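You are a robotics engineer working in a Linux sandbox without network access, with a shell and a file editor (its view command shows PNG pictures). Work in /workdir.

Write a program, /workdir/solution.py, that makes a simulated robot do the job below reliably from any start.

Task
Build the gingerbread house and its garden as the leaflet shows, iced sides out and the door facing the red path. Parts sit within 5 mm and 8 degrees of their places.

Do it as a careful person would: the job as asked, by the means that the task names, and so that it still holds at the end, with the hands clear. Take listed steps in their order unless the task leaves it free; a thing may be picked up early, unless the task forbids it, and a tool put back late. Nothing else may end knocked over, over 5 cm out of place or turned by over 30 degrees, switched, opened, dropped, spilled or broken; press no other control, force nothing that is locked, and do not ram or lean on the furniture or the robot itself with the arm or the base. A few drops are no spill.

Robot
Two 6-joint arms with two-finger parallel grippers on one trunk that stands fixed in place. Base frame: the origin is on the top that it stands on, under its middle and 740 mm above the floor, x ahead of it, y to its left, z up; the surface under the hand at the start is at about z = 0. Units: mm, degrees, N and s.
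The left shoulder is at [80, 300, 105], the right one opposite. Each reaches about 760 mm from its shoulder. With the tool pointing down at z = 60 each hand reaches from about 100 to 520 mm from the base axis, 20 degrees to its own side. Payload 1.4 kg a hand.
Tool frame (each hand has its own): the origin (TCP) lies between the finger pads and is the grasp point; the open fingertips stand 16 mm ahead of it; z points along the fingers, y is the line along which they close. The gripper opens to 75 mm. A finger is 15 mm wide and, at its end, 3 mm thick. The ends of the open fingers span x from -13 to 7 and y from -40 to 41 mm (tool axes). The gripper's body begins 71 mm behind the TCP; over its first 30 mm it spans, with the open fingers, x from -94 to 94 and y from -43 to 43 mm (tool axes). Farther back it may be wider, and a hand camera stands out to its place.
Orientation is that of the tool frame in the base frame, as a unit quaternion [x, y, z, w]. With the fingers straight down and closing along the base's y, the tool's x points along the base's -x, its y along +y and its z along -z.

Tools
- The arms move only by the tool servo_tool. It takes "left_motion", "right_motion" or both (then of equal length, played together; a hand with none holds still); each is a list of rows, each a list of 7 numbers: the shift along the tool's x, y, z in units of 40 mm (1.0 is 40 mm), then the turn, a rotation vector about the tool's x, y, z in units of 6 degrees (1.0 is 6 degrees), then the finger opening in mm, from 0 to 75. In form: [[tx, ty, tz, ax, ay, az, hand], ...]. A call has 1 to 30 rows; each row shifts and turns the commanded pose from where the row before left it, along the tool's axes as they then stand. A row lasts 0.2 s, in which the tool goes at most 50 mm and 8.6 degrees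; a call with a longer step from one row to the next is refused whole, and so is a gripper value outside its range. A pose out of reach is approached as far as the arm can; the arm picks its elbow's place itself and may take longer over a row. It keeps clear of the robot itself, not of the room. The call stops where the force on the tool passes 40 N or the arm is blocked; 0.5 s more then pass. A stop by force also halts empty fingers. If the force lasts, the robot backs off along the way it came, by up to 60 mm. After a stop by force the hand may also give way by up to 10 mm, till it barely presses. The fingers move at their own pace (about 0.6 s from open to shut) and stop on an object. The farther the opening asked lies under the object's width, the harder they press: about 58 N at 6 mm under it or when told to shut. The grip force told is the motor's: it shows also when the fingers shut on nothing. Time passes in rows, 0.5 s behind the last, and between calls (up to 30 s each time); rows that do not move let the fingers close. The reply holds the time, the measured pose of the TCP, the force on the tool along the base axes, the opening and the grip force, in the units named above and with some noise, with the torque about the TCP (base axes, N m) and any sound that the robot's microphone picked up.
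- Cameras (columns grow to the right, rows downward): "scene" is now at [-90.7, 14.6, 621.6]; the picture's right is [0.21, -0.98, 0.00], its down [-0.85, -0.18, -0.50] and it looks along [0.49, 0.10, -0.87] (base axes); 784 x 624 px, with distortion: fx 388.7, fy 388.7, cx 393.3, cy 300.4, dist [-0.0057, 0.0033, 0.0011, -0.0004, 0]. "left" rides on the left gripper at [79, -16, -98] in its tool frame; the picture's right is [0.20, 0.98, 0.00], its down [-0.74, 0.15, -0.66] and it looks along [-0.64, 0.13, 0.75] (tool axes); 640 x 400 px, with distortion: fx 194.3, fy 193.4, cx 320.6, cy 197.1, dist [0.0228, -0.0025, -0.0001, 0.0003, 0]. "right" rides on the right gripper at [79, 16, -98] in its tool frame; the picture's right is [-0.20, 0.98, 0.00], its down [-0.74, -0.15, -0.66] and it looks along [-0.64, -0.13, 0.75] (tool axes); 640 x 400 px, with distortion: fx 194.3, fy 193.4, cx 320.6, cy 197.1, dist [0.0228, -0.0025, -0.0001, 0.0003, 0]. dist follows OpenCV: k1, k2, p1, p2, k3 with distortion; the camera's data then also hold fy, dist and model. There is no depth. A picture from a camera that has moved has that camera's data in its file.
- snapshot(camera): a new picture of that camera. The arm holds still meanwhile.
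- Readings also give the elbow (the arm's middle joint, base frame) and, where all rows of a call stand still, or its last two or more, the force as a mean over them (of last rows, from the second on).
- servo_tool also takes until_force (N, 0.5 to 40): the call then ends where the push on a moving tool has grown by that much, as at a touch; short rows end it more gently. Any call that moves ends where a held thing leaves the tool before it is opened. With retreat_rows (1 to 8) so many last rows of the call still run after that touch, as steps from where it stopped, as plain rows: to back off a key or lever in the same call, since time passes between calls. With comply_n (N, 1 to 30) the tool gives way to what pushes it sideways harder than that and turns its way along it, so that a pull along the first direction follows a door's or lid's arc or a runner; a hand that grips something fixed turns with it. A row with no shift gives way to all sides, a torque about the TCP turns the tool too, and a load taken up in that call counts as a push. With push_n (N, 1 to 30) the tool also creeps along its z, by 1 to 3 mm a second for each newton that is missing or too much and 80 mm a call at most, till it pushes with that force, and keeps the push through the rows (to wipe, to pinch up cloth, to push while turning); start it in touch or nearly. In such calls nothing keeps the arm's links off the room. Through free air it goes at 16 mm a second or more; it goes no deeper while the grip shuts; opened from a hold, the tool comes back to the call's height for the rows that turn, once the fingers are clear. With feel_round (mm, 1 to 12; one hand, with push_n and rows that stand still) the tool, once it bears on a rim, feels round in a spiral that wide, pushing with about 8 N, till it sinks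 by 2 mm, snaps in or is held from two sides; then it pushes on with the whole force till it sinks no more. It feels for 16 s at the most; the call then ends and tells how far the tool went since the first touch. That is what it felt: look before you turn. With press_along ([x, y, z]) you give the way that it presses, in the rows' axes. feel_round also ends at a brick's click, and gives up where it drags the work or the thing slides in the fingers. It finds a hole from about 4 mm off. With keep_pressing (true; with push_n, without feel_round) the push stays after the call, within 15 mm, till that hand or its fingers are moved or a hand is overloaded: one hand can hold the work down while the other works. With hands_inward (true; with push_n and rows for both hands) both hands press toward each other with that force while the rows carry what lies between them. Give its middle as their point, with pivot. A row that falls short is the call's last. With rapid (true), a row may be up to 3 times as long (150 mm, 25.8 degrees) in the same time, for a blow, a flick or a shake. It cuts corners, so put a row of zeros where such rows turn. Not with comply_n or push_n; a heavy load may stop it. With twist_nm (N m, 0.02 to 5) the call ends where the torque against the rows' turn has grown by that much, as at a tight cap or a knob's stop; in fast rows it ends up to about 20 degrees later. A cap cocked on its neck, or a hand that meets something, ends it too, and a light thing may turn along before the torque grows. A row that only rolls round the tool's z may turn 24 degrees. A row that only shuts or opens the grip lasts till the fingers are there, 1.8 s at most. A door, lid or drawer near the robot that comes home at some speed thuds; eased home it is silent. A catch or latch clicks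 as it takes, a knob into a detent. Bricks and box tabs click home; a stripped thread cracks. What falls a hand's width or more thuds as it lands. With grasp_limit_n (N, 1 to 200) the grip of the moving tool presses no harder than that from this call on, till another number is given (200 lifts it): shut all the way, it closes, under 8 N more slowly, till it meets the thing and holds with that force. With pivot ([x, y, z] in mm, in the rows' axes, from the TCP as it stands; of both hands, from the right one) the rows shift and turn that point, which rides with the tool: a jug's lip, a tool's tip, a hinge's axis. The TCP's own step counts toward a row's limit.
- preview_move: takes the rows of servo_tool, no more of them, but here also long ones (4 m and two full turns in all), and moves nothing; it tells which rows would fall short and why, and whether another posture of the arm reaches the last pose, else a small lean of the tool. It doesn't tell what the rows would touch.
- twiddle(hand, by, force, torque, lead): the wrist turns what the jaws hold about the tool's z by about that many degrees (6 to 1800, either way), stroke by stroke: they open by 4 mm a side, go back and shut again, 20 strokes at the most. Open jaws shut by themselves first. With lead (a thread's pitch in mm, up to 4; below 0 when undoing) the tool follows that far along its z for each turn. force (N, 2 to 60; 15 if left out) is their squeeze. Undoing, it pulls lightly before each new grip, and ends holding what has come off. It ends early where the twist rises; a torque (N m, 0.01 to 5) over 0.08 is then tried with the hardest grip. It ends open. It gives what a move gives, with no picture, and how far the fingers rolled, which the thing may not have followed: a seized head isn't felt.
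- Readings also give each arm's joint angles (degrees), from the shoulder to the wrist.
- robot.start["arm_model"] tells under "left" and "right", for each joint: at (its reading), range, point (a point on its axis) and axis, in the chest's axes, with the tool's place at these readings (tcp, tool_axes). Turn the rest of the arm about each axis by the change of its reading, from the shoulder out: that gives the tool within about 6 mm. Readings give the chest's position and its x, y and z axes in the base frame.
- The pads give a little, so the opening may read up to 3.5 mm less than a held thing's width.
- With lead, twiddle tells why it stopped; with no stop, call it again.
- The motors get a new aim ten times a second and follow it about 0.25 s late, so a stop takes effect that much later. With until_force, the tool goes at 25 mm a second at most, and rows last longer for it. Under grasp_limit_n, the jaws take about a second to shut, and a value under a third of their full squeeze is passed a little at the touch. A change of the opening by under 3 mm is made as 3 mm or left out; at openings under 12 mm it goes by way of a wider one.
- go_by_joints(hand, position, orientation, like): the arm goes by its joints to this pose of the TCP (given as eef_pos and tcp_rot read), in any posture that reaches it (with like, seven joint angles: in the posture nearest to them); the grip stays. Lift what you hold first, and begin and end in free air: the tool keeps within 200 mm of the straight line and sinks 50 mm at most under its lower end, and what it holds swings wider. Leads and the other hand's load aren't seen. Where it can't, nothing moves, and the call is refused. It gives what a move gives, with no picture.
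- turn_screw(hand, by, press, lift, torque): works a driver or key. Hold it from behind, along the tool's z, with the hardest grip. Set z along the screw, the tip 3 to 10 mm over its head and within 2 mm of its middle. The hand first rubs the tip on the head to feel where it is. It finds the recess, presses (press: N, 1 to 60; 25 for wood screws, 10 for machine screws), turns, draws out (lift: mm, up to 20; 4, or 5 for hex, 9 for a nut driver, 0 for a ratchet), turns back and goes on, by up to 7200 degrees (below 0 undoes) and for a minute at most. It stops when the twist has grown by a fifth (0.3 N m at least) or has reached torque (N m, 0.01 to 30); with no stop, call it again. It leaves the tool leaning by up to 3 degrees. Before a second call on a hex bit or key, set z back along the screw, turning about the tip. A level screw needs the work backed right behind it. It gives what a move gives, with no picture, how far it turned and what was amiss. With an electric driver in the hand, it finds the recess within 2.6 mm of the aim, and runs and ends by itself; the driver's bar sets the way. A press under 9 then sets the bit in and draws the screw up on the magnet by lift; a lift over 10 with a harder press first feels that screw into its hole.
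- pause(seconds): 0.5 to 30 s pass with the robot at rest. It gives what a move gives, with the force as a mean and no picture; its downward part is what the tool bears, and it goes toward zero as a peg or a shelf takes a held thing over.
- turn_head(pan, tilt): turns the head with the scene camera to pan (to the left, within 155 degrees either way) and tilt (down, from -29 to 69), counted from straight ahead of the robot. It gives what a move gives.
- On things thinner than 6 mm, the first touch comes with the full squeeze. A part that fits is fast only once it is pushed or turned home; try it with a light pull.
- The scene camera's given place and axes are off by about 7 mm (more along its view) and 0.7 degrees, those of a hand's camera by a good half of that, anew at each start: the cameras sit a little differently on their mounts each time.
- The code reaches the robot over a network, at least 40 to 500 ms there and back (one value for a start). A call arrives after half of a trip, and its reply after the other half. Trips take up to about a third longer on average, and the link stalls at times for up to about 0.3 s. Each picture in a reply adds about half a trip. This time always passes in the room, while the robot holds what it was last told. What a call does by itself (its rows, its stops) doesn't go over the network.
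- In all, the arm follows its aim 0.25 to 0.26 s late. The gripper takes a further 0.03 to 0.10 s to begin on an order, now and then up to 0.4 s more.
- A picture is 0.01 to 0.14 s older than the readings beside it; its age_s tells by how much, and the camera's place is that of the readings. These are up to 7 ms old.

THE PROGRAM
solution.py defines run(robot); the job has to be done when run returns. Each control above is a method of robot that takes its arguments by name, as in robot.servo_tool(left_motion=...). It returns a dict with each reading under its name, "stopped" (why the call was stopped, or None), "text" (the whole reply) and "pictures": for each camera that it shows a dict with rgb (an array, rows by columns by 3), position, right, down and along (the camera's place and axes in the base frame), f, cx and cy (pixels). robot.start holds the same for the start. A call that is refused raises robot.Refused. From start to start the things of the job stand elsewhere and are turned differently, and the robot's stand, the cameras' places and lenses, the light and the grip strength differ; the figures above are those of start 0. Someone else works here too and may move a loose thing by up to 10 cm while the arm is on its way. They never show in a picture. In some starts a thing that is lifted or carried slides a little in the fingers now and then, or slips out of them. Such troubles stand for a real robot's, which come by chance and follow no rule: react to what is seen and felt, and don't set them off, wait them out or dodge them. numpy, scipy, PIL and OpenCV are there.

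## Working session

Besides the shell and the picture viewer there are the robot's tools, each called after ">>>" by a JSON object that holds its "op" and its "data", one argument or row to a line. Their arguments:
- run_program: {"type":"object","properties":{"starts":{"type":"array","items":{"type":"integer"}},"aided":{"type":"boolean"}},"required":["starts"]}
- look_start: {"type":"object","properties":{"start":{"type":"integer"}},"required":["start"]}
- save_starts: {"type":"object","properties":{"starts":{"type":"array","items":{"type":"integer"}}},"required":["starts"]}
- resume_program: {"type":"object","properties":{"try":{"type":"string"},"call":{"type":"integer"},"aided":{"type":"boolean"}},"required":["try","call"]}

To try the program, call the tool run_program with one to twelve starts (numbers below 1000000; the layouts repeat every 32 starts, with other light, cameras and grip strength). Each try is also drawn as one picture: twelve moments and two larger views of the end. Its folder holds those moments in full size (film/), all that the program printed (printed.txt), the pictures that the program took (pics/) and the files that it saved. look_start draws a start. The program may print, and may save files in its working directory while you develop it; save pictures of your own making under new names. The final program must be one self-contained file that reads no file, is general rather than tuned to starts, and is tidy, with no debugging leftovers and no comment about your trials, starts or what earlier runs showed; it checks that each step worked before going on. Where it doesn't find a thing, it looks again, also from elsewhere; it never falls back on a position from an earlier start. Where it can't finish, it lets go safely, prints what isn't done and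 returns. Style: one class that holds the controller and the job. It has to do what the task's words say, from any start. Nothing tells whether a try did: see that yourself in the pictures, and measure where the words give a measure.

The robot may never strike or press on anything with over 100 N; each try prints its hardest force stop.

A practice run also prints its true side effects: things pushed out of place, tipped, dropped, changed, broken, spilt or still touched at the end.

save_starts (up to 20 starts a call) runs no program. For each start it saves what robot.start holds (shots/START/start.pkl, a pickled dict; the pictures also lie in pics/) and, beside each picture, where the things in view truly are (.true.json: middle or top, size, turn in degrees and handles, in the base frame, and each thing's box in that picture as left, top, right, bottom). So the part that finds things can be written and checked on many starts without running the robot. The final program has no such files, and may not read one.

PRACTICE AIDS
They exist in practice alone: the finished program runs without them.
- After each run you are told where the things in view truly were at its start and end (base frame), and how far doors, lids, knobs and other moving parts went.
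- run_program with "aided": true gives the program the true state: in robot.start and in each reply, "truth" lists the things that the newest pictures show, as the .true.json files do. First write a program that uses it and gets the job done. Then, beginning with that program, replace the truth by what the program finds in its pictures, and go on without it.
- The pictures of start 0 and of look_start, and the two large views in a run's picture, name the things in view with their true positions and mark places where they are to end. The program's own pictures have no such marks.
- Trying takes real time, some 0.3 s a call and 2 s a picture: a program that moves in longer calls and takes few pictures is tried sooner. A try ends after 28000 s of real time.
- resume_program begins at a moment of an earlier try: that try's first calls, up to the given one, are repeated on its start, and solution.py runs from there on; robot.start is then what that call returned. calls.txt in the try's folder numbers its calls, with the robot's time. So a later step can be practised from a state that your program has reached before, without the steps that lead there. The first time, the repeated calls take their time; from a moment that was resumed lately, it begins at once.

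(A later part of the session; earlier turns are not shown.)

```bash
cd /workdir; cat > dev/ev.sh <<'EOF'
#!/bin/bash
# ev.sh logid [from to]: events
d=$(ls -d /workdir/logs/*$1* | tail -1)
grep -E "^[0-9]" $d/log.txt | awk -v a=${2:-0} -v b=${3:-99999} '$1+0>=a && $1+0<=b' | grep -vE " MOVE | plan " | sed -E 's/ t[0-9]+//; s/ +/ /g; s/\[ /[/g; s/ \]/]/g; s/TROUBLE (the )?/!/; s/PUT .* > /+/' | ( [ -z "$V" ] && sed -E 's/^([0-9]+ \+.*) \[.*/\1/' || cat ) | awk '{n=$1; $1=""; if($0==p){c++} else {if(c)printf "x%d",c+1; printf "; %s%s",n,$0; c=0}; p=$0} END{if(c)printf "x%d",c+1; print ""}'
EOF
chmod +x dev/ev.sh; for k in 4872 4892 4886; do echo "== $k"; dev/ev.sh $k; done; echo; dev/ev.sh 4896 0 900
```

```text
== 4872
; 60 !left arm stopped: a pose was out of reach; 74 +table; 99 +back gable; 125 +left wall; 144 +right wall; 165 +front gable; 186 +back gable; 211 +front gable; 219 !no way to take the orange lollipop to its placex9; 250 !no way to take the red lollipop to its placex6; 267 !right arm stopped: a pose was out of reach; 270 !no way to take the red lollipop to its placex2; 298 +table; 360 +green gumdrop; 394 +purple gumdrop; 423 +yellow gumdrop; 478 +left roof panel; 483 !right arm stopped: a pose was out of reach; 489 !right arm stopped: stopped in row 10 (right hand): the arm was blocked; the commanded pose is now the measured one; 533 !roof does not sit in its place; 584 !cannot find the roofx5; 817 +left lower tree half; 852 +right lower tree half; 859 !left arm cannot reach that far; 880 +right upper tree half; 902 +left upper tree half; 925 +right upper tree half; 949 +table; 975 +left fence; 982 !fence has to be approached anewx3; 1016 +right fence; 1045 !man does not sit in its place; 1053 !man is not where it was seenx7; 1097 END real 2979 cpu 250
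== 4892
; 51 !roof is not where it was seenx4; 161 +front gable; 186 +left wall; 209 +right wall; 210 gone roof [237.6 -96.8 21.1]; 235 +front gable; 276 +back gable; 341 +front gable; 350 !right arm stopped: a pose was out of reachx3; 378 +orange lollipop; 385 !no way to take the red lollipop to its placex9; 432 +green gumdrop; 456 +purple gumdrop; 483 +table; 494 !left arm stopped: a pose was out of reach; 514 +table; 547 +yellow gumdrop; 577 +left roof panel; 647 !roof does not sit in its place; 650 !roof is not where it was seenx2; 709 !cannot find the roof; 744 !roof is not where it was seen; 765 +left lower tree half; 784 +right lower tree half; 805 +left upper tree half; 825 +right upper tree half; 850 +left fence; 859 !fence has to be approached anewx4; 928 !left arm stopped: a pose was out of reach; 930 !right arm stopped: a pose was out of reachx3; 935 !no clear way for the right arm; 936 !cannot put the fence down; 936 END real 2758 cpu 261
== 4886
; 71 +table; 125 +back gable; 150 +left wall; 173 +right wall; 198 +back gable; 224 +front gable; 252 +table; 282 +orange lollipop; 306 +table; 307 gone roof [134.5 107.8 11.2]; 313 !no way to take the red lollipop to its placex9; 374 +green gumdrop; 400 +purple gumdrop; 436 +yellow gumdrop; 534 !roof does not go in; 549 +table; 672 !roof does not go in; 673 !cannot put the roof down; 673 END real 2030 cpu 183

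; 101 +front gable; 126 +left wall; 145 +right wall; 184 +front gable; 207 +back gable; 235 +front gable; 243 !no way to take the orange lollipop to its placex9; 274 !no way to take the red lollipop to its placex9; 322 +green gumdrop; 341 +purple gumdrop; 372 +yellow gumdrop; 406 !roof does not sit in its place; 432 !roof is not where it was seenx2; 485 !cannot find the roofx2; 646 !roof does not sit in its place; 696 !cannot find the roof; 732 !roof is not where it was seen; 783 !cannot find the roofx3
```

```bash
cd /workdir; wc -l src/*.py; ls dev logs | head -80
```

```text
  236 src/1_geometry.py
  285 src/2_shapes.py
  213 src/3_vision.py
  129 src/4_parts.py
  258 src/5_filter.py
  200 src/6_find.py
  156 src/7_motion.py
  112 src/8_plan.py
  255 src/9_job.py
 1844 total
dev:
__pycache__
a.txt
armfit.py
b.txt
ba_board.py
board_views.pkl
cal2.py
cal_lolly.py
ed.py
ev.sh
fitjaw.py
flat.pkl
flat2.pkl
house.py
layouts.pkl
lg.sh
lib.py
mk.py
o2.py
ortho.py
par.sh
rd.py
resid.pkl
resid.py
scale.py
sh.py
spy.py
starts.pkl
t1.py
t2.py
t3.py
t4.py
t5.py
t6.py
t7.py
t8.py
viz.py

logs:
30140446_3673
30142556_3835
30143047_3934
30143048_3942
30143048_3946
30143048_3954
30143427_4196
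30171506_4872
30171507_4886
30171507_4892
30171507_4896
```

```bash
cd /workdir; cat src/1_geometry.py src/2_shapes.py
```

```text
"""Builds the gingerbread house and its garden.

Every thing has a shape, and one Kalman filter holds the poses of all things together with the errors of the
arms and cameras. Pictures feed it by fitting the shapes' edges. Units: mm and degrees; twists are in radians.
"""
import itertools
from types import SimpleNamespace as Record

import cv2
import numpy as np
from scipy.sparse.csgraph import dijkstra
from scipy.spatial.distance import cdist
from scipy.spatial.transform import Rotation

UP = np.array([0.0, 0.0, 1.0])
DEGREE = np.pi / 180


# ---------------------------------------------------------------- poses (4 x 4 matrices, or stacks of them)

def spin(axis, degrees):
    angle = np.radians(np.asarray(degrees, float))
    i, j = {"x": (1, 2), "y": (2, 0), "z": (0, 1)}[axis]
    pose = np.zeros(angle.shape + (4, 4)) + np.eye(4)
    pose[..., i, i] = pose[..., j, j] = np.cos(angle)
    pose[..., j, i], pose[..., i, j] = np.sin(angle), -np.sin(angle)
    return pose


def shift(x, y, z):
    offset = np.stack(np.broadcast_arrays(x, y, z), -1)
    pose = np.zeros(offset.shape[:-1] + (4, 4)) + np.eye(4)
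    pose[..., :3, 3] = offset
    return pose


def inverse(pose):
    return np.linalg.inv(pose)


def apply(pose, points):
    return points @ np.swapaxes(pose[..., :3, :3], -1, -2) + pose[..., None, :3, 3]


def from_twist(twist):
    pose = shift(*twist[:3])
    pose[:3, :3] = Rotation.from_rotvec(twist[3:]).as_matrix()
    return pose


def to_twist(pose):
    return np.r_[pose[:3, 3], Rotation.from_matrix(pose[:3, :3]).as_rotvec()]


def adjoint(pose):
    matrix = np.kron(np.eye(2), pose[:3, :3])
    matrix[:3, 3:] = np.cross(pose[:3, 3], pose[:3, :3].T).T
    return matrix


def length(vectors):
    return np.linalg.norm(vectors, axis=-1)


def unit(vectors):
    return vectors / (length(vectors)[..., None] + 1e-12)


def dot(a, b):
    return (a * b).sum(-1)


def spread(mm, degrees):
    """The covariance of a twist with these standard deviations."""
    return np.diag(np.r_[np.broadcast_to(mm, 3), np.broadcast_to(degrees, 3) * DEGREE] ** 2)


def turned(covariance, pose):
    """A twist's covariance in the axes of a frame that has this pose."""
    mapping = adjoint(inverse(pose))
    return mapping @ covariance @ mapping.T


def mismatch(a, b):
    """Distance and angle between two poses."""
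    twist = to_twist(inverse(a) @ b)
    return length(twist[:3]), length(twist[3:]) / DEGREE


def aligned(vector):
    """The least rotation that takes z to the vector."""
    axis = np.cross(UP, vector)
    angle = np.arctan2(length(axis), vector[2])
    return from_twist(np.r_[0, 0, 0, unit(axis + [1e-9, 0, 0]) * angle])


# ---------------------------------------------------------------- the arms

SIDES = {"left": 1, "right": -1}
UPPER_ARM, FOREARM, ELBOW_BEND, WRIST, TOOL_OFFSET, TOOL_LENGTH = 264.0, 252.3, 13.77, 74.0, 44.06, 166.3
JOINT_LOW = np.array([-148.0, -88, 2, -88, -88, -118])
JOINT_HIGH = np.array([148.0, 118, 175, 88, 88, 118])
JOINT_REACH = np.array([7.5, 8, 6.5, 4.5, 3.5, 2.2])  # about how far a degree moves the hand
JOINT_AXES = (2, 1, 1, 1, 0, 2)
CAMERA_MOUNTS = {"left": from_twist(np.r_[78.0, -16.7, -98.1, np.radians([-34.35, -27.97, 74.73])]),
                 "right": from_twist(np.r_[78.0, 16.7, -98.1, np.radians([-29.47, -36.26, 96.87])])}
POINT_DOWN = spin("y", 180)


def link_frames(side, joints):
    """The frames of the six links and of the tool."""
    pan, shoulder, elbow, pitch, yaw, roll = np.moveaxis(joints, -1, 0)
    steps = (shift(60, 300 * side, 105) @ spin("z", pan), shift(20, 0, 0) @ spin("y", shoulder),
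             shift(0, 0, UPPER_ARM) @ spin("y", elbow - ELBOW_BEND),
             shift(0, 0, FOREARM) @ spin("y", pitch + ELBOW_BEND),
             shift(0, 0, WRIST) @ spin("x", yaw), spin("z", roll), shift(TOOL_OFFSET, 0, TOOL_LENGTH))
    return list(itertools.accumulate(steps, np.matmul))


def tool_pose(side, joints):
    return link_frames(side, joints)[-1]


def solve_joints(side, pose):
    """Joint angles for tool poses; out of reach the elbow comes out straighter than it can be."""
    wrist = pose[..., :3, :] @ [-TOOL_OFFSET, 0, -TOOL_LENGTH, 1] - [60, 300 * side, 105]
    pan = np.degrees(np.arctan2(wrist[..., 1], wrist[..., 0]))
    hand = spin("z", -pan) @ pose
    lean = np.degrees(np.arctan2(hand[..., 0, 2], hand[..., 2, 2])) % 360
    yaw = -np.degrees(np.arcsin(np.clip(hand[..., 1, 2], -1, 1)))
    roll = np.degrees(np.arctan2(hand[..., 1, 0], hand[..., 1, 1]))
    out = length(wrist[..., :2]) - 20 - WRIST * np.sin(lean * DEGREE)
    up = wrist[..., 2] - WRIST * np.cos(lean * DEGREE)
    cosine = (out ** 2 + up ** 2 - UPPER_ARM ** 2 - FOREARM ** 2) / (2 * UPPER_ARM * FOREARM)
    bend = np.arccos(np.clip(cosine, -1, 1))
    shoulder = np.degrees(np.arctan2(out, up) - np.arctan2(FOREARM * np.sin(bend), UPPER_ARM + FOREARM * np.cos(bend)))
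    elbow = np.degrees(bend) + ELBOW_BEND
    return np.stack([pan, shoulder, elbow, lean - shoulder - elbow, yaw, roll], -1)


def joint_room(joints):
    """Degrees to the nearest joint limit, counting a nearly straight elbow as one."""
    room = np.minimum(joints - JOINT_LOW, JOINT_HIGH - joints).min(-1)
    return np.minimum(room, joints[..., 2] - ELBOW_BEND - 12)


def joint_twists(side, joints):
    """The twist of the tool in the base frame for one degree of each joint (6 x 6)."""
    frames = link_frames(side, joints)
    axes = np.array([frame[:3, k] for frame, k in zip(frames, JOINT_AXES)]) * DEGREE
    return np.c_[np.cross([frame[:3, 3] for frame in frames[:6]], axes), axes].T


def gravity_torques(side, joints):
    frames = link_frames(side, joints)
    masses = ((1, 1.5, (0, 0, 132)), (2, 1.0, (0, 0, 126)), (3, 0.45, (0, 0, 37)), (4, 0.4, (0, 0, 0)),
              (5, 0.7, (9, 0, 71)))
    torques = np.zeros(6)
    for link, mass, centre in masses:
        for j in range(link + 1):
            lever = (frames[link] @ np.r_[centre, 1])[:3] - frames[j][:3, 3]
            torques[j] -= 0.00981 * mass * np.cross(lever, UP) @ frames[j][:3, JOINT_AXES[j]]
    return torques


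def read_joints(hand, reply):
    """Joint angles from a reply, refined by the more finely given tool position."""
    side, given = SIDES[hand], reply[hand + "_joint angles"]
    joints = np.array([-side * given[0], given[1], given[3], given[4], -side * (given[5] - 90), -side * given[6]])
    position = tool_pose(side, joints)[:3, 3]
    slope = (adjoint(shift(*-position)) @ joint_twists(side, joints))[:3]
    return joints + slope.T @ np.linalg.solve(slope @ slope.T + 4 * np.eye(3), reply[hand + "_eef_pos"] - position)


# Cross-sections of a finger: z, rear x, inner and outer distance from the pad's plane. Its front lies at x = 6.8.
FINGER = np.array([[16, -4.6, 0, 2.5], [4, -15.9, 0, 4.85], [-10.5, -29.9, 1, 7.4], [-30, -47.3, 2.3, 15.4],
                   [-48, -81, 5.6, 23.3], [-66, -94, 5.6, 24.8]])
FINGER_FRONT = 6.8


def finger_balls():
    """Balls (x, y from the pad's plane, z, radius) that fill one finger."""
    balls = []
    for z in (14.7, 11, 6.5, 1, -5.5, -13, -22, -33, -46, -58):
        rear, outer = (np.interp(-z, -FINGER[:, 0], FINGER[:, k]) for k in (1, 3))
        radius = outer / 2
        count = int((FINGER_FRONT - rear - 2 * radius) / max(1.2 * radius, 4.5)) + 2
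        balls += [(x, radius, z, radius) for x in np.linspace(rear + radius, FINGER_FRONT - radius, count)]
    return np.array(balls)


def body_balls(side):
    """Balls (x, y, z, radius) that fill the gripper's housing, its motor and its camera."""
    balls = [(x, y, -78, 7) for x in np.linspace(-87, 4, 9) for y in np.linspace(-36, 36, 7)]
    balls += [(x, y, -65, 7) for x in np.linspace(-87, 4, 9) for y in (-29, 29)]
    balls += [(3, y, -65, 7) for y in np.linspace(-20, 20, 5)]
    balls += [(x, y, -94, 12) for x in (-80, -4) for y in (-24, -8, 8, 24)]
    balls += [(-TOOL_OFFSET, 0, z, 34) for z in (-105, -125, -145, -166)]
    balls += [(x, -16 * side, -114, 14) for x in (5, 25, 45, 65)]
    balls += [(86, -16 * side + y, -107, 19) for y in (-6, 6)]
    return np.array(balls, float)


FINGER_BALLS = finger_balls()
BODY_BALLS = {side: body_balls(side) for side in (1, -1)}
LINK_BALLS = ((1, np.array([[0.0, 0, z, 42] for z in np.linspace(40, 230, 6)] + [[0, 0, UPPER_ARM, 55]])),
              (2, np.array([[x, 0.0, z, 42] for x, z in zip(np.linspace(-45, -5, 6), np.linspace(40, 215, 6))])),
              (3, np.array([[0.0, 0, z, 44] for z in (0, 37, 74)])))
HAND_BOUNDS = np.array([[-15, 0, -10, 50.0], [-44, 0, -70, 66], [-44, 0, -140, 40], [60, 0, -105, 52]])
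POLE_BALLS = np.array([[-0.25 * z, 0, z, 34] for z in range(0, 330, 40)] + [[0, 0, -10, 54]])
BASE_BALLS = np.array([[x, 300 * side + y, -6.0, 12] for side in (1, -1) for x in (35, 55, 75, 88)
                       for y in range(-90, 91, 15)] + [[60, 300 * side, z, 54] for side in (1, -1) for z in (35, 90)])


def hand_balls(side, opening):
    finger = FINGER_BALLS + [0, opening / 2, 0, 0]
    return np.vstack([finger, finger * [1, -1, 1, 1], BODY_BALLS[side]])


def carried(pose, balls):
    centres = apply(pose, balls[:, :3])
    return np.concatenate([centres, np.broadcast_to(balls[:, 3:], centres.shape[:-1] + (1,))], -1)


def link_balls(side, joints):
    frames = link_frames(side, joints)
    return np.concatenate([carried(frames[link], balls) for link, balls in LINK_BALLS], -2)


def fold_gap(side, joints, balls):
    """The least gap between the upper arm and these balls, which ride on the tool."""
    frames = link_frames(side, joints)
    centres = apply(inverse(frames[1]) @ frames[-1], balls[:, :3])
    return (length(centres - np.clip(centres, 0, UPPER_ARM) * UP) - 40 - balls[:, 3]).min(-1)


# ---------------------------------------------------------------- shapes

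# An edge sample shows: only in silhouette; also as a fold; always as a step of colour; as a white line;
# or only in silhouette, on a round face.
OUTLINE, FOLD, MARK, LINE, ROUND = range(5)
EDGE = np.dtype([("point", float, 3), ("along", float, 3), ("face", float, 3), ("flank", float, 3),
                 ("out", float, 3), ("kind", int), ("colour", int), ("step", float)])
# Weights on log red, green and blue whose sum is higher inside a thing of that colour than around it.
CONTRASTS = {"white": (0, 0, 0.6), "black": (-0.25, -0.25, -0.25), "wood": (0.3, 0.3, 0.3), "ginger": (2, -2, 0),
             "green": (-1, 1, 0), "red": (1, -1, 0), "orange": (1.6, -0.9, -0.5), "yellow": (-0.6, 1.5, -0.8),
             "purple": (0, -0.8, 0.8), "pink": (0, -1, 1.2)}
CONTRAST_WEIGHTS = np.array(list(CONTRASTS.values()))
UPRIGHT = spin("x", 90)
CELL, RIM = 0.5, 16.0


def edge_samples(point, along, face, flank, kind, colour, step, out=None):
    edges = np.zeros(len(point), EDGE)
    edges["point"], edges["along"], edges["face"], edges["flank"] = point, along, face, flank
    edges["out"] = unit(edges["face"] + edges["flank"]) if out is None else out
    edges["kind"], edges["colour"], edges["step"] = kind, list(CONTRASTS).index(colour), step
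    return edges


def moved_edges(pose, edges):
    edges = edges.copy()
    edges["point"] = apply(pose, edges["point"])
    for name in ("along", "face", "flank", "out"):
        edges[name] = edges[name] @ pose[:3, :3].T
    return edges


def trace(line, step, closed=True):
    """Points along a flat polyline, with their directions and right-hand normals."""
    line = np.c_[np.asarray(line, float), np.zeros(len(line))]
    points, directions = [], []
    for a, b in zip(line, np.roll(line, -1, 0) if closed else line[1:]):
        count = max(1, round(length(b - a) / step))
        points.append(a + np.outer((np.arange(count) + 0.5) / count, b - a))
        directions.append(np.tile(unit(b - a), (count, 1)))
    return np.vstack(points), np.vstack(directions), np.cross(np.vstack(directions), UP)


def box(x, y, width, height, radius=0):
    signs = np.array([(1, 1), (-1, 1), (-1, -1), (1, -1)])
    centres = [x, y] + signs * [width / 2 - radius, height / 2 - radius]
    if not radius:
        return centres
    return np.vstack([arc(*centre, radius, 90 * k, 90 * k + 90, 5) for k, centre in enumerate(centres)])


def arc(x, y, radius, start=0, end=345, count=24):
    angles = np.radians(np.linspace(start, end, count))
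    return np.c_[x + radius * np.cos(angles), y + radius * np.sin(angles)]


def mirrored(half):
    """The whole outline from its right half, given from the bottom up."""
    half = np.asarray(half, float)
    return np.vstack([half, (half * [-1, 1])[::-1][half[::-1, 0] > 0]])


def distance_field(outline, holes=()):
    corner = outline.min(0) - RIM
    size = np.ceil((outline.max(0) + RIM - corner) / CELL).astype(int)
    mask = np.zeros(size[::-1], np.uint8)
    for value, line in [(1, outline)] + [(0, hole) for hole in holes]:
        cv2.fillPoly(mask, [np.round((line - corner) / CELL * 16).astype(np.int32)], value, shift=4)
    inside, outside = (cv2.distanceTransform(m, cv2.DIST_L2, 5) for m in (mask, 1 - mask))
    return corner, (outside - np.maximum(inside - 1, 0)) * CELL


def prism(outline, low, high, colour, holes=(), bevel=0.0, step=2.0):
    """An outline drawn out along z. With a bevel, the holes' upper rims are chamfered and dark inside."""
    outline, edges = np.asarray(outline, float), []
    for line in [outline] + ([] if bevel else [hole[::-1] for hole in holes]):
        points, along, out = trace(line, step)
        edges += [edge_samples(points + UP * z, along, UP * sign, out, FOLD, colour, step)
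                  for z, sign in ((high, 1), (low, -1))]
        corners = np.c_[line, np.zeros(len(line))]
        after = np.cross(unit(np.roll(corners, -1, 0) - corners), UP)
        before = np.roll(after, 1, 0)
        sharp = np.cross(before, after)[:, 2] > 0.5
        count = max(2, round((high - low) / step))
        edges += [edge_samples(corners[sharp] + UP * z, UP, before[sharp], after[sharp], FOLD, colour, step)
                  for z in np.linspace(low + 1.2, high - 1.2, count)]
    for hole in holes if bevel else ():
        points, along, out = trace(hole[::-1], step)
        slope = unit(out + UP)
        edges += [edge_samples(points + UP * high - out * bevel, along, UP, slope, OUTLINE, colour, step),
                  edge_samples(points + UP * (high - bevel), along, slope, out, MARK, colour, step, out)]
    corner, field = distance_field(outline, holes)
    return [Record(frame=np.eye(4), corner=corner, field=field, span=(low, high))], np.concatenate(edges)


def lathe(profile, colour):
    """A profile of (radius, z), given from the bottom up, turned about z."""
    profile = np.asarray(profile, float)
    points, along, out = trace(profile, 2.0, closed=False)
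    normals = np.cross(unit(np.diff(np.c_[profile, np.zeros(len(profile))], axis=0)), UP)
    rims = np.c_[profile, np.zeros(len(profile))][1:-1]
    kinds = np.where(dot(normals[:-1], normals[1:]) < 0.8, FOLD, ROUND)
    side = edge_samples(points, along, out @ spin("y", 7.5)[:3, :3], out @ spin("y", -7.5)[:3, :3], ROUND, colour, 2.0)
    rings = edge_samples(rims, UP, normals[:-1], normals[1:], kinds, colour, rims[:, 0] * 15 * DEGREE)
    edges = [moved_edges(spin("z", angle) @ UPRIGHT, np.concatenate([side, rings])) for angle in range(0, 360, 15)]
    corner, field = distance_field(mirrored(profile))
    return [Record(frame=np.eye(4), corner=corner, field=field, span=None)], np.concatenate(edges)


def icing(lines, z):
    """White lines on the face at z, which looks away from z = 0."""
    traces = [trace(line, 2.5, closed=False) for line in lines]
    face = UP * np.sign(z)
    return [], np.concatenate([edge_samples(p + UP * z, t, face, face, LINE, "white", 2.5, n) for p, t, n in traces])


def shape(*pieces, frame=np.eye(4)):
    """Joins pieces (solids, edges), all moved by frame."""
    solids = [Record(**{**vars(solid), "frame": solid.frame @ inverse(frame)}) for piece in pieces for solid in piece[0]]
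    edges = moved_edges(frame, np.concatenate([piece[1] for piece in pieces]))
    body = edges["point"][edges["kind"] != LINE]
    hull = body[np.sort(np.unique(np.round(body / 6), axis=0, return_index=True)[1])]
    return Record(solids=solids, edges=edges, hull=hull, low=body.min(0), high=body.max(0))


def surface_distance(form, points):
    """Signed distance of points, given in the shape's frame, from its surface."""
    nearest = np.full(points.shape[:-1], np.inf)
    for solid in form.solids:
        local = apply(solid.frame, points)
        flat = local[..., :2] if solid.span else np.stack([length(local[..., :2]), local[..., 2]], -1)
        cells = (flat - solid.corner) / CELL
        inner = np.clip(cells, 0, np.array(solid.field.shape[::-1]) - 1)
        index = (inner + 0.5).astype(int)
        distance = solid.field[index[..., 1], index[..., 0]] + length(cells - inner) * CELL
        if solid.span:
            beyond = np.maximum(solid.span[0] - local[..., 2], local[..., 2] - solid.span[1])
            distance = np.where((distance > 0) & (beyond > 0), np.hypot(distance, beyond), np.maximum(distance, beyond))
        nearest = np.minimum(nearest, distance)
    return nearest


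def blocks_sight(form, eye, points, depth):
    """Which points the shape hides from the eye (all in its frame); the sight line has to run that deep in it."""
    rays = eye - points
    reach = length(rays)
    rays = rays / reach[:, None] + 1e-9
    ends = (np.stack([form.low - 1, form.high + 1])[:, None] - points) / rays
    enter, leave = np.maximum(ends.min(0).max(1), 1.8), np.minimum(ends.max(0).min(1), reach)
    crossing = np.flatnonzero(enter < leave)
    hidden = np.zeros(len(points), bool)
    if len(crossing):
        ranges = np.linspace(enter[crossing], leave[crossing], 14)
        hidden[crossing] = surface_distance(form, points[crossing] + ranges[..., None] * rays[crossing]).min(0) < -depth
    return hidden


def window(x, z, size):
    h = size / 2
    return [[(x + k, z - h), (x + k, z + h)] for k in (-h, 0, h)] + [[(x - h, z + k), (x + h, z + k)] for k in (-h, 0, h)]


def plate(half, colour, lines=(), both_sides=True):
    """A biscuit standing in the x-z plane with its shoulders at z = 0; its iced side looks along -y."""
    iced = [icing(lines, z) for z in ((3.3, -3.3) if both_sides else (3.3,)) if len(lines)]
    return shape(prism(mirrored(half), -3, 3, colour), *iced, frame=UPRIGHT)


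def jaw_shape(opening):
    """The edges of both fingers' front halves, in the tool frame."""
    z, rear, inner, outer = FINGER[:5].T
    front = np.full(5, FINGER_FRONT)
    corners = [np.c_[x, y + opening / 2, z] for x, y in ((rear, inner), (front, inner), (front, outer), (rear, outer))]
    edges = []
    for k in range(4):
        ring = [corner[k:k + 2] for corner in corners]
        normals = [unit(np.cross(b[0] - a[0], a[0] - a[1])) for a, b in zip(ring, ring[1:] + ring[:1])]
        for j in range(3):
            points = np.linspace(*ring[j], 11)[1:-1]
            edges.append(edge_samples(points, unit(points[1] - points[0]), normals[j - 1], normals[j], OUTLINE, "black", 2))
    tip = np.linspace(corners[1][0], corners[2][0], 5)[1:-1]
    edges = np.concatenate(edges + [edge_samples(tip, (0, 1, 0), UP, (1, 0, 0), FOLD, "black", 2)])
    return shape(([], edges), ([], moved_edges(np.diag([1.0, -1, 1, 1]), edges)))


TAB, PEG = 11.0, 11.0
BOARD_TOP, TRAY_TOP = 18.0, 16.0
RIDGE, PEG_FROM_RIDGE = 115.0, 47.0
GABLE_X, WALL_X, WALL_Y, FRONT_X = (88.9, -30.0), 29.45, 51.7, -88.9
TREE_X, TREE_Y, FENCE_Y = -50.7, 106.5, 52.4
LOLLIPOP_HOLES = {"orange": (76.5, 108.0), "red": (21.7, 108.1)}
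GUMDROP_HOLES = {"green": (84.0, -110.1), "purple": (44.1, -110.1), "yellow": (4.2, -110.1)}
BALL, LOLLIPOP_TIP, GUMDROP_HALF = 12.2, 56.0, 14.0


def board_shape():
    slots = [box(x, 0, 7.6, 72) for x in GABLE_X] + [box(FRONT_X, 0, 7.6, 22)]
    for s in (1, -1):
        slots += [box(WALL_X, s * WALL_Y, 62, 7.6), box(TREE_X, s * TREE_Y, 7.6, 26), box(FRONT_X, s * FENCE_Y, 7.6, 36)]
    slots += [arc(x, y, 3.6, 0, 330, 12) for x, y in LOLLIPOP_HOLES.values()]
    slots += [arc(x, y, 9.5) for x, y in GUMDROP_HOLES.values()]
    solids, edges = prism(box(0, 0, 211, 275, 15), -BOARD_TOP, 0, "white", slots, bevel=1.0, step=2.5)
    rim = np.maximum(np.abs(edges["point"][:, 0]) - 100, np.abs(edges["point"][:, 1]) - 130) > 0
    edges["kind"][rim], edges["step"][rim] = OUTLINE, 0.8
    stripes = [trace(box(x, 0, 9, 18), 3) for x in (-46, -60, -74)]
    path = np.concatenate([edge_samples(p, t, UP, UP, MARK, "red", 3, n) for p, t, n in stripes])
    return shape((solids, edges), ([], path))


def gable_shape(windows, door):
    peg = [(8.3, 0), (8.3, 7), (6, PEG), (-6, PEG), (-8.3, 7), (-8.3, 0)]
    peg = [(0.7071 * (PEG_FROM_RIDGE + a + b), RIDGE - 0.7071 * (PEG_FROM_RIDGE + a - b)) for a, b in peg]
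    half = [(35, -TAB), (35, 0), (55, 0), (55, RIDGE - 55), *peg, (0, RIDGE)]
    lines = [line for spot in windows for line in window(*spot)]
    if door:
        lines.append([(15, 3), *arc(0, 29, 15, 0, 180, 7), (-15, 3)])
    return plate(half, "ginger", lines, both_sides=False)


def roof_shape():
    """Lies in the x-y plane with its long side along y, and its knob's foot at the origin."""
    y = np.linspace(-72, 72, 61)
    waves = [np.c_[s * (x + 2.7 * np.cos(y * 2 * np.pi / 19.3)), y] for x in (18.8, 36) for s in (1, -1)]
    return shape(prism(box(0, 0, 94, 158), -6, 0, "ginger", [box(0, s * 59.5, 18, 9) for s in (1, -1)], step=3),
                 lathe([(0, -1), (11, -1), (11, 17.5), (10.2, 18.6), (0, 18.6)], "pink"), icing(waves, 0.3))


def lollipop_shape(colour):
    """Stands along z, with the middle of its ball at the origin."""
    return shape(lathe(arc(0, 0, BALL, -90, 90, 13).clip([0, -99]), colour),
                 lathe([(0, -LOLLIPOP_TIP), (3.1, -LOLLIPOP_TIP), (3.1, -BALL), (0, -BALL)], "white"))


def gumdrop_shape(colour):
    return shape(lathe([(0, -14), (7.6, -14), (8.5, -13), (8.5, 5), (8.0, 9), (6.6, 12.2), (4.5, 13.6), (0, 14)], colour))


def boughs(*spots):
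    return [[(x - 4.5, z + 1.3), (x, z - 1.3), (x + 4.5, z + 1.3)] for x, z in spots]


SHAPES = {
    "board": board_shape(),
    "tray": shape(prism(box(0, 0, 300, 256, 10), -TRAY_TOP, 0, "wood", step=8)),
    "wall": plate([(30, -TAB), (30, 0), (55.5, 0), (55.5, 59)], "ginger",
                  window(25, 29, 22.5) + window(-25, 29, 22.5), both_sides=False),
    "back gable": gable_shape([(0, 37, 30)], door=False),
    "front gable": gable_shape([(0, 71, 17), (34, 31, 17), (-34, 31, 17)], door=True),
    "lower tree": plate([(12, -TAB), (12, 0), (28, 0), (28, 5), (19, 21.6), (22.3, 21.6), (13.3, 42), (16.3, 42),
                         (11, 58.3), (5.7, 58.3), (4.1, 54.5), (4.1, 30)], "green", boughs((12, 27.5), (-12, 27.5))),
    "upper tree": plate([(4.1, 30.8), (4.1, 3), (6, 0), (28, 0), (28, 6), (18.6, 22.3), (22.3, 22.3), (13.3, 42.7),
                         (16.5, 42.7), (7.8, 62.3), (10.3, 62.3), (0, 82)], "green",
                        boughs((12, 27.8), (-12, 27.8), (0, 67))),
    "fence": plate([(17, -TAB), (17, 0), (24, 0), (24, 26), (18, 34.3), (12, 26.5), (6, 34.3), (0, 26.5)], "ginger",
                   [[(x, 4), (x, 28.5)] for x in (-18, -6, 6, 18)] + [[(-22, 14), (22, 14)]]),
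    "man": plate([(10, -TAB), (10, 0), (15.5, 0), (15.5, 4), (9.3, 19), (9.3, 24), (17.5, 23.5), (20, 28), (17, 33.5),
                  *arc(0, 44.5, 9.2, -50, 90, 8).clip([0, 0])], "ginger"),
    "roof": roof_shape(),
    "leaflet": shape(prism([(0, 0), (300, 0), (300, 275), (158, 275)], -240, 240, "white", step=30), frame=UPRIGHT),
    "basket": shape(prism(box(0, 0, 280, 360), 0, 85, "white", step=30)),
    "cloths": shape(prism(box(0, 0, 260, 300), 0, 55, "white", step=30)),
    "candy stick": shape(lathe([(0, -75), (4.5, -75), (6, -73), (6, 73), (4.5, 75), (0, 75)], "white")),
    **{colour + " lollipop": lollipop_shape(colour) for colour in LOLLIPOP_HOLES},
    **{colour + " gumdrop": gumdrop_shape(colour) for colour in GUMDROP_HOLES},
}

# What each tray holds, in the tray's frame.
STOCK = {
    "rack": [(form, shift(85, y, 0)) for form, y in (("front gable", 96), ("back gable", 32), ("wall", -32), ("wall", -96))],
    "tray": [("lower tree", shift(112, 96, 0)), ("lower tree", shift(112, 32, 0)), ("upper tree", shift(112, -32, -12)),
             ("upper tree", shift(112, -96, -12)), ("fence", shift(36, 96, 0)), ("fence", shift(36, 32, 0)),
             ("man", shift(36, -32, 0)), ("purple gumdrop", shift(-40, 32, 14)), ("green gumdrop", shift(-40, -32, 14)),
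             ("candy stick", shift(-110, 0, 10) @ UPRIGHT)],
}
# What stands around the work, in the frame of the garden's tray.
SURROUNDINGS = {"leaflet": shift(168, 295, -TRAY_TOP), "basket": shift(40, -440, -TRAY_TOP),
                "cloths": shift(-235, -430, -TRAY_TOP)}


def group(members):
    """One shape from several (shape, pose)."""
    moved = [shape((form.solids, form.edges), frame=pose) for form, pose in members]
    return shape(*((form.solids, form.edges) for form in moved))
```

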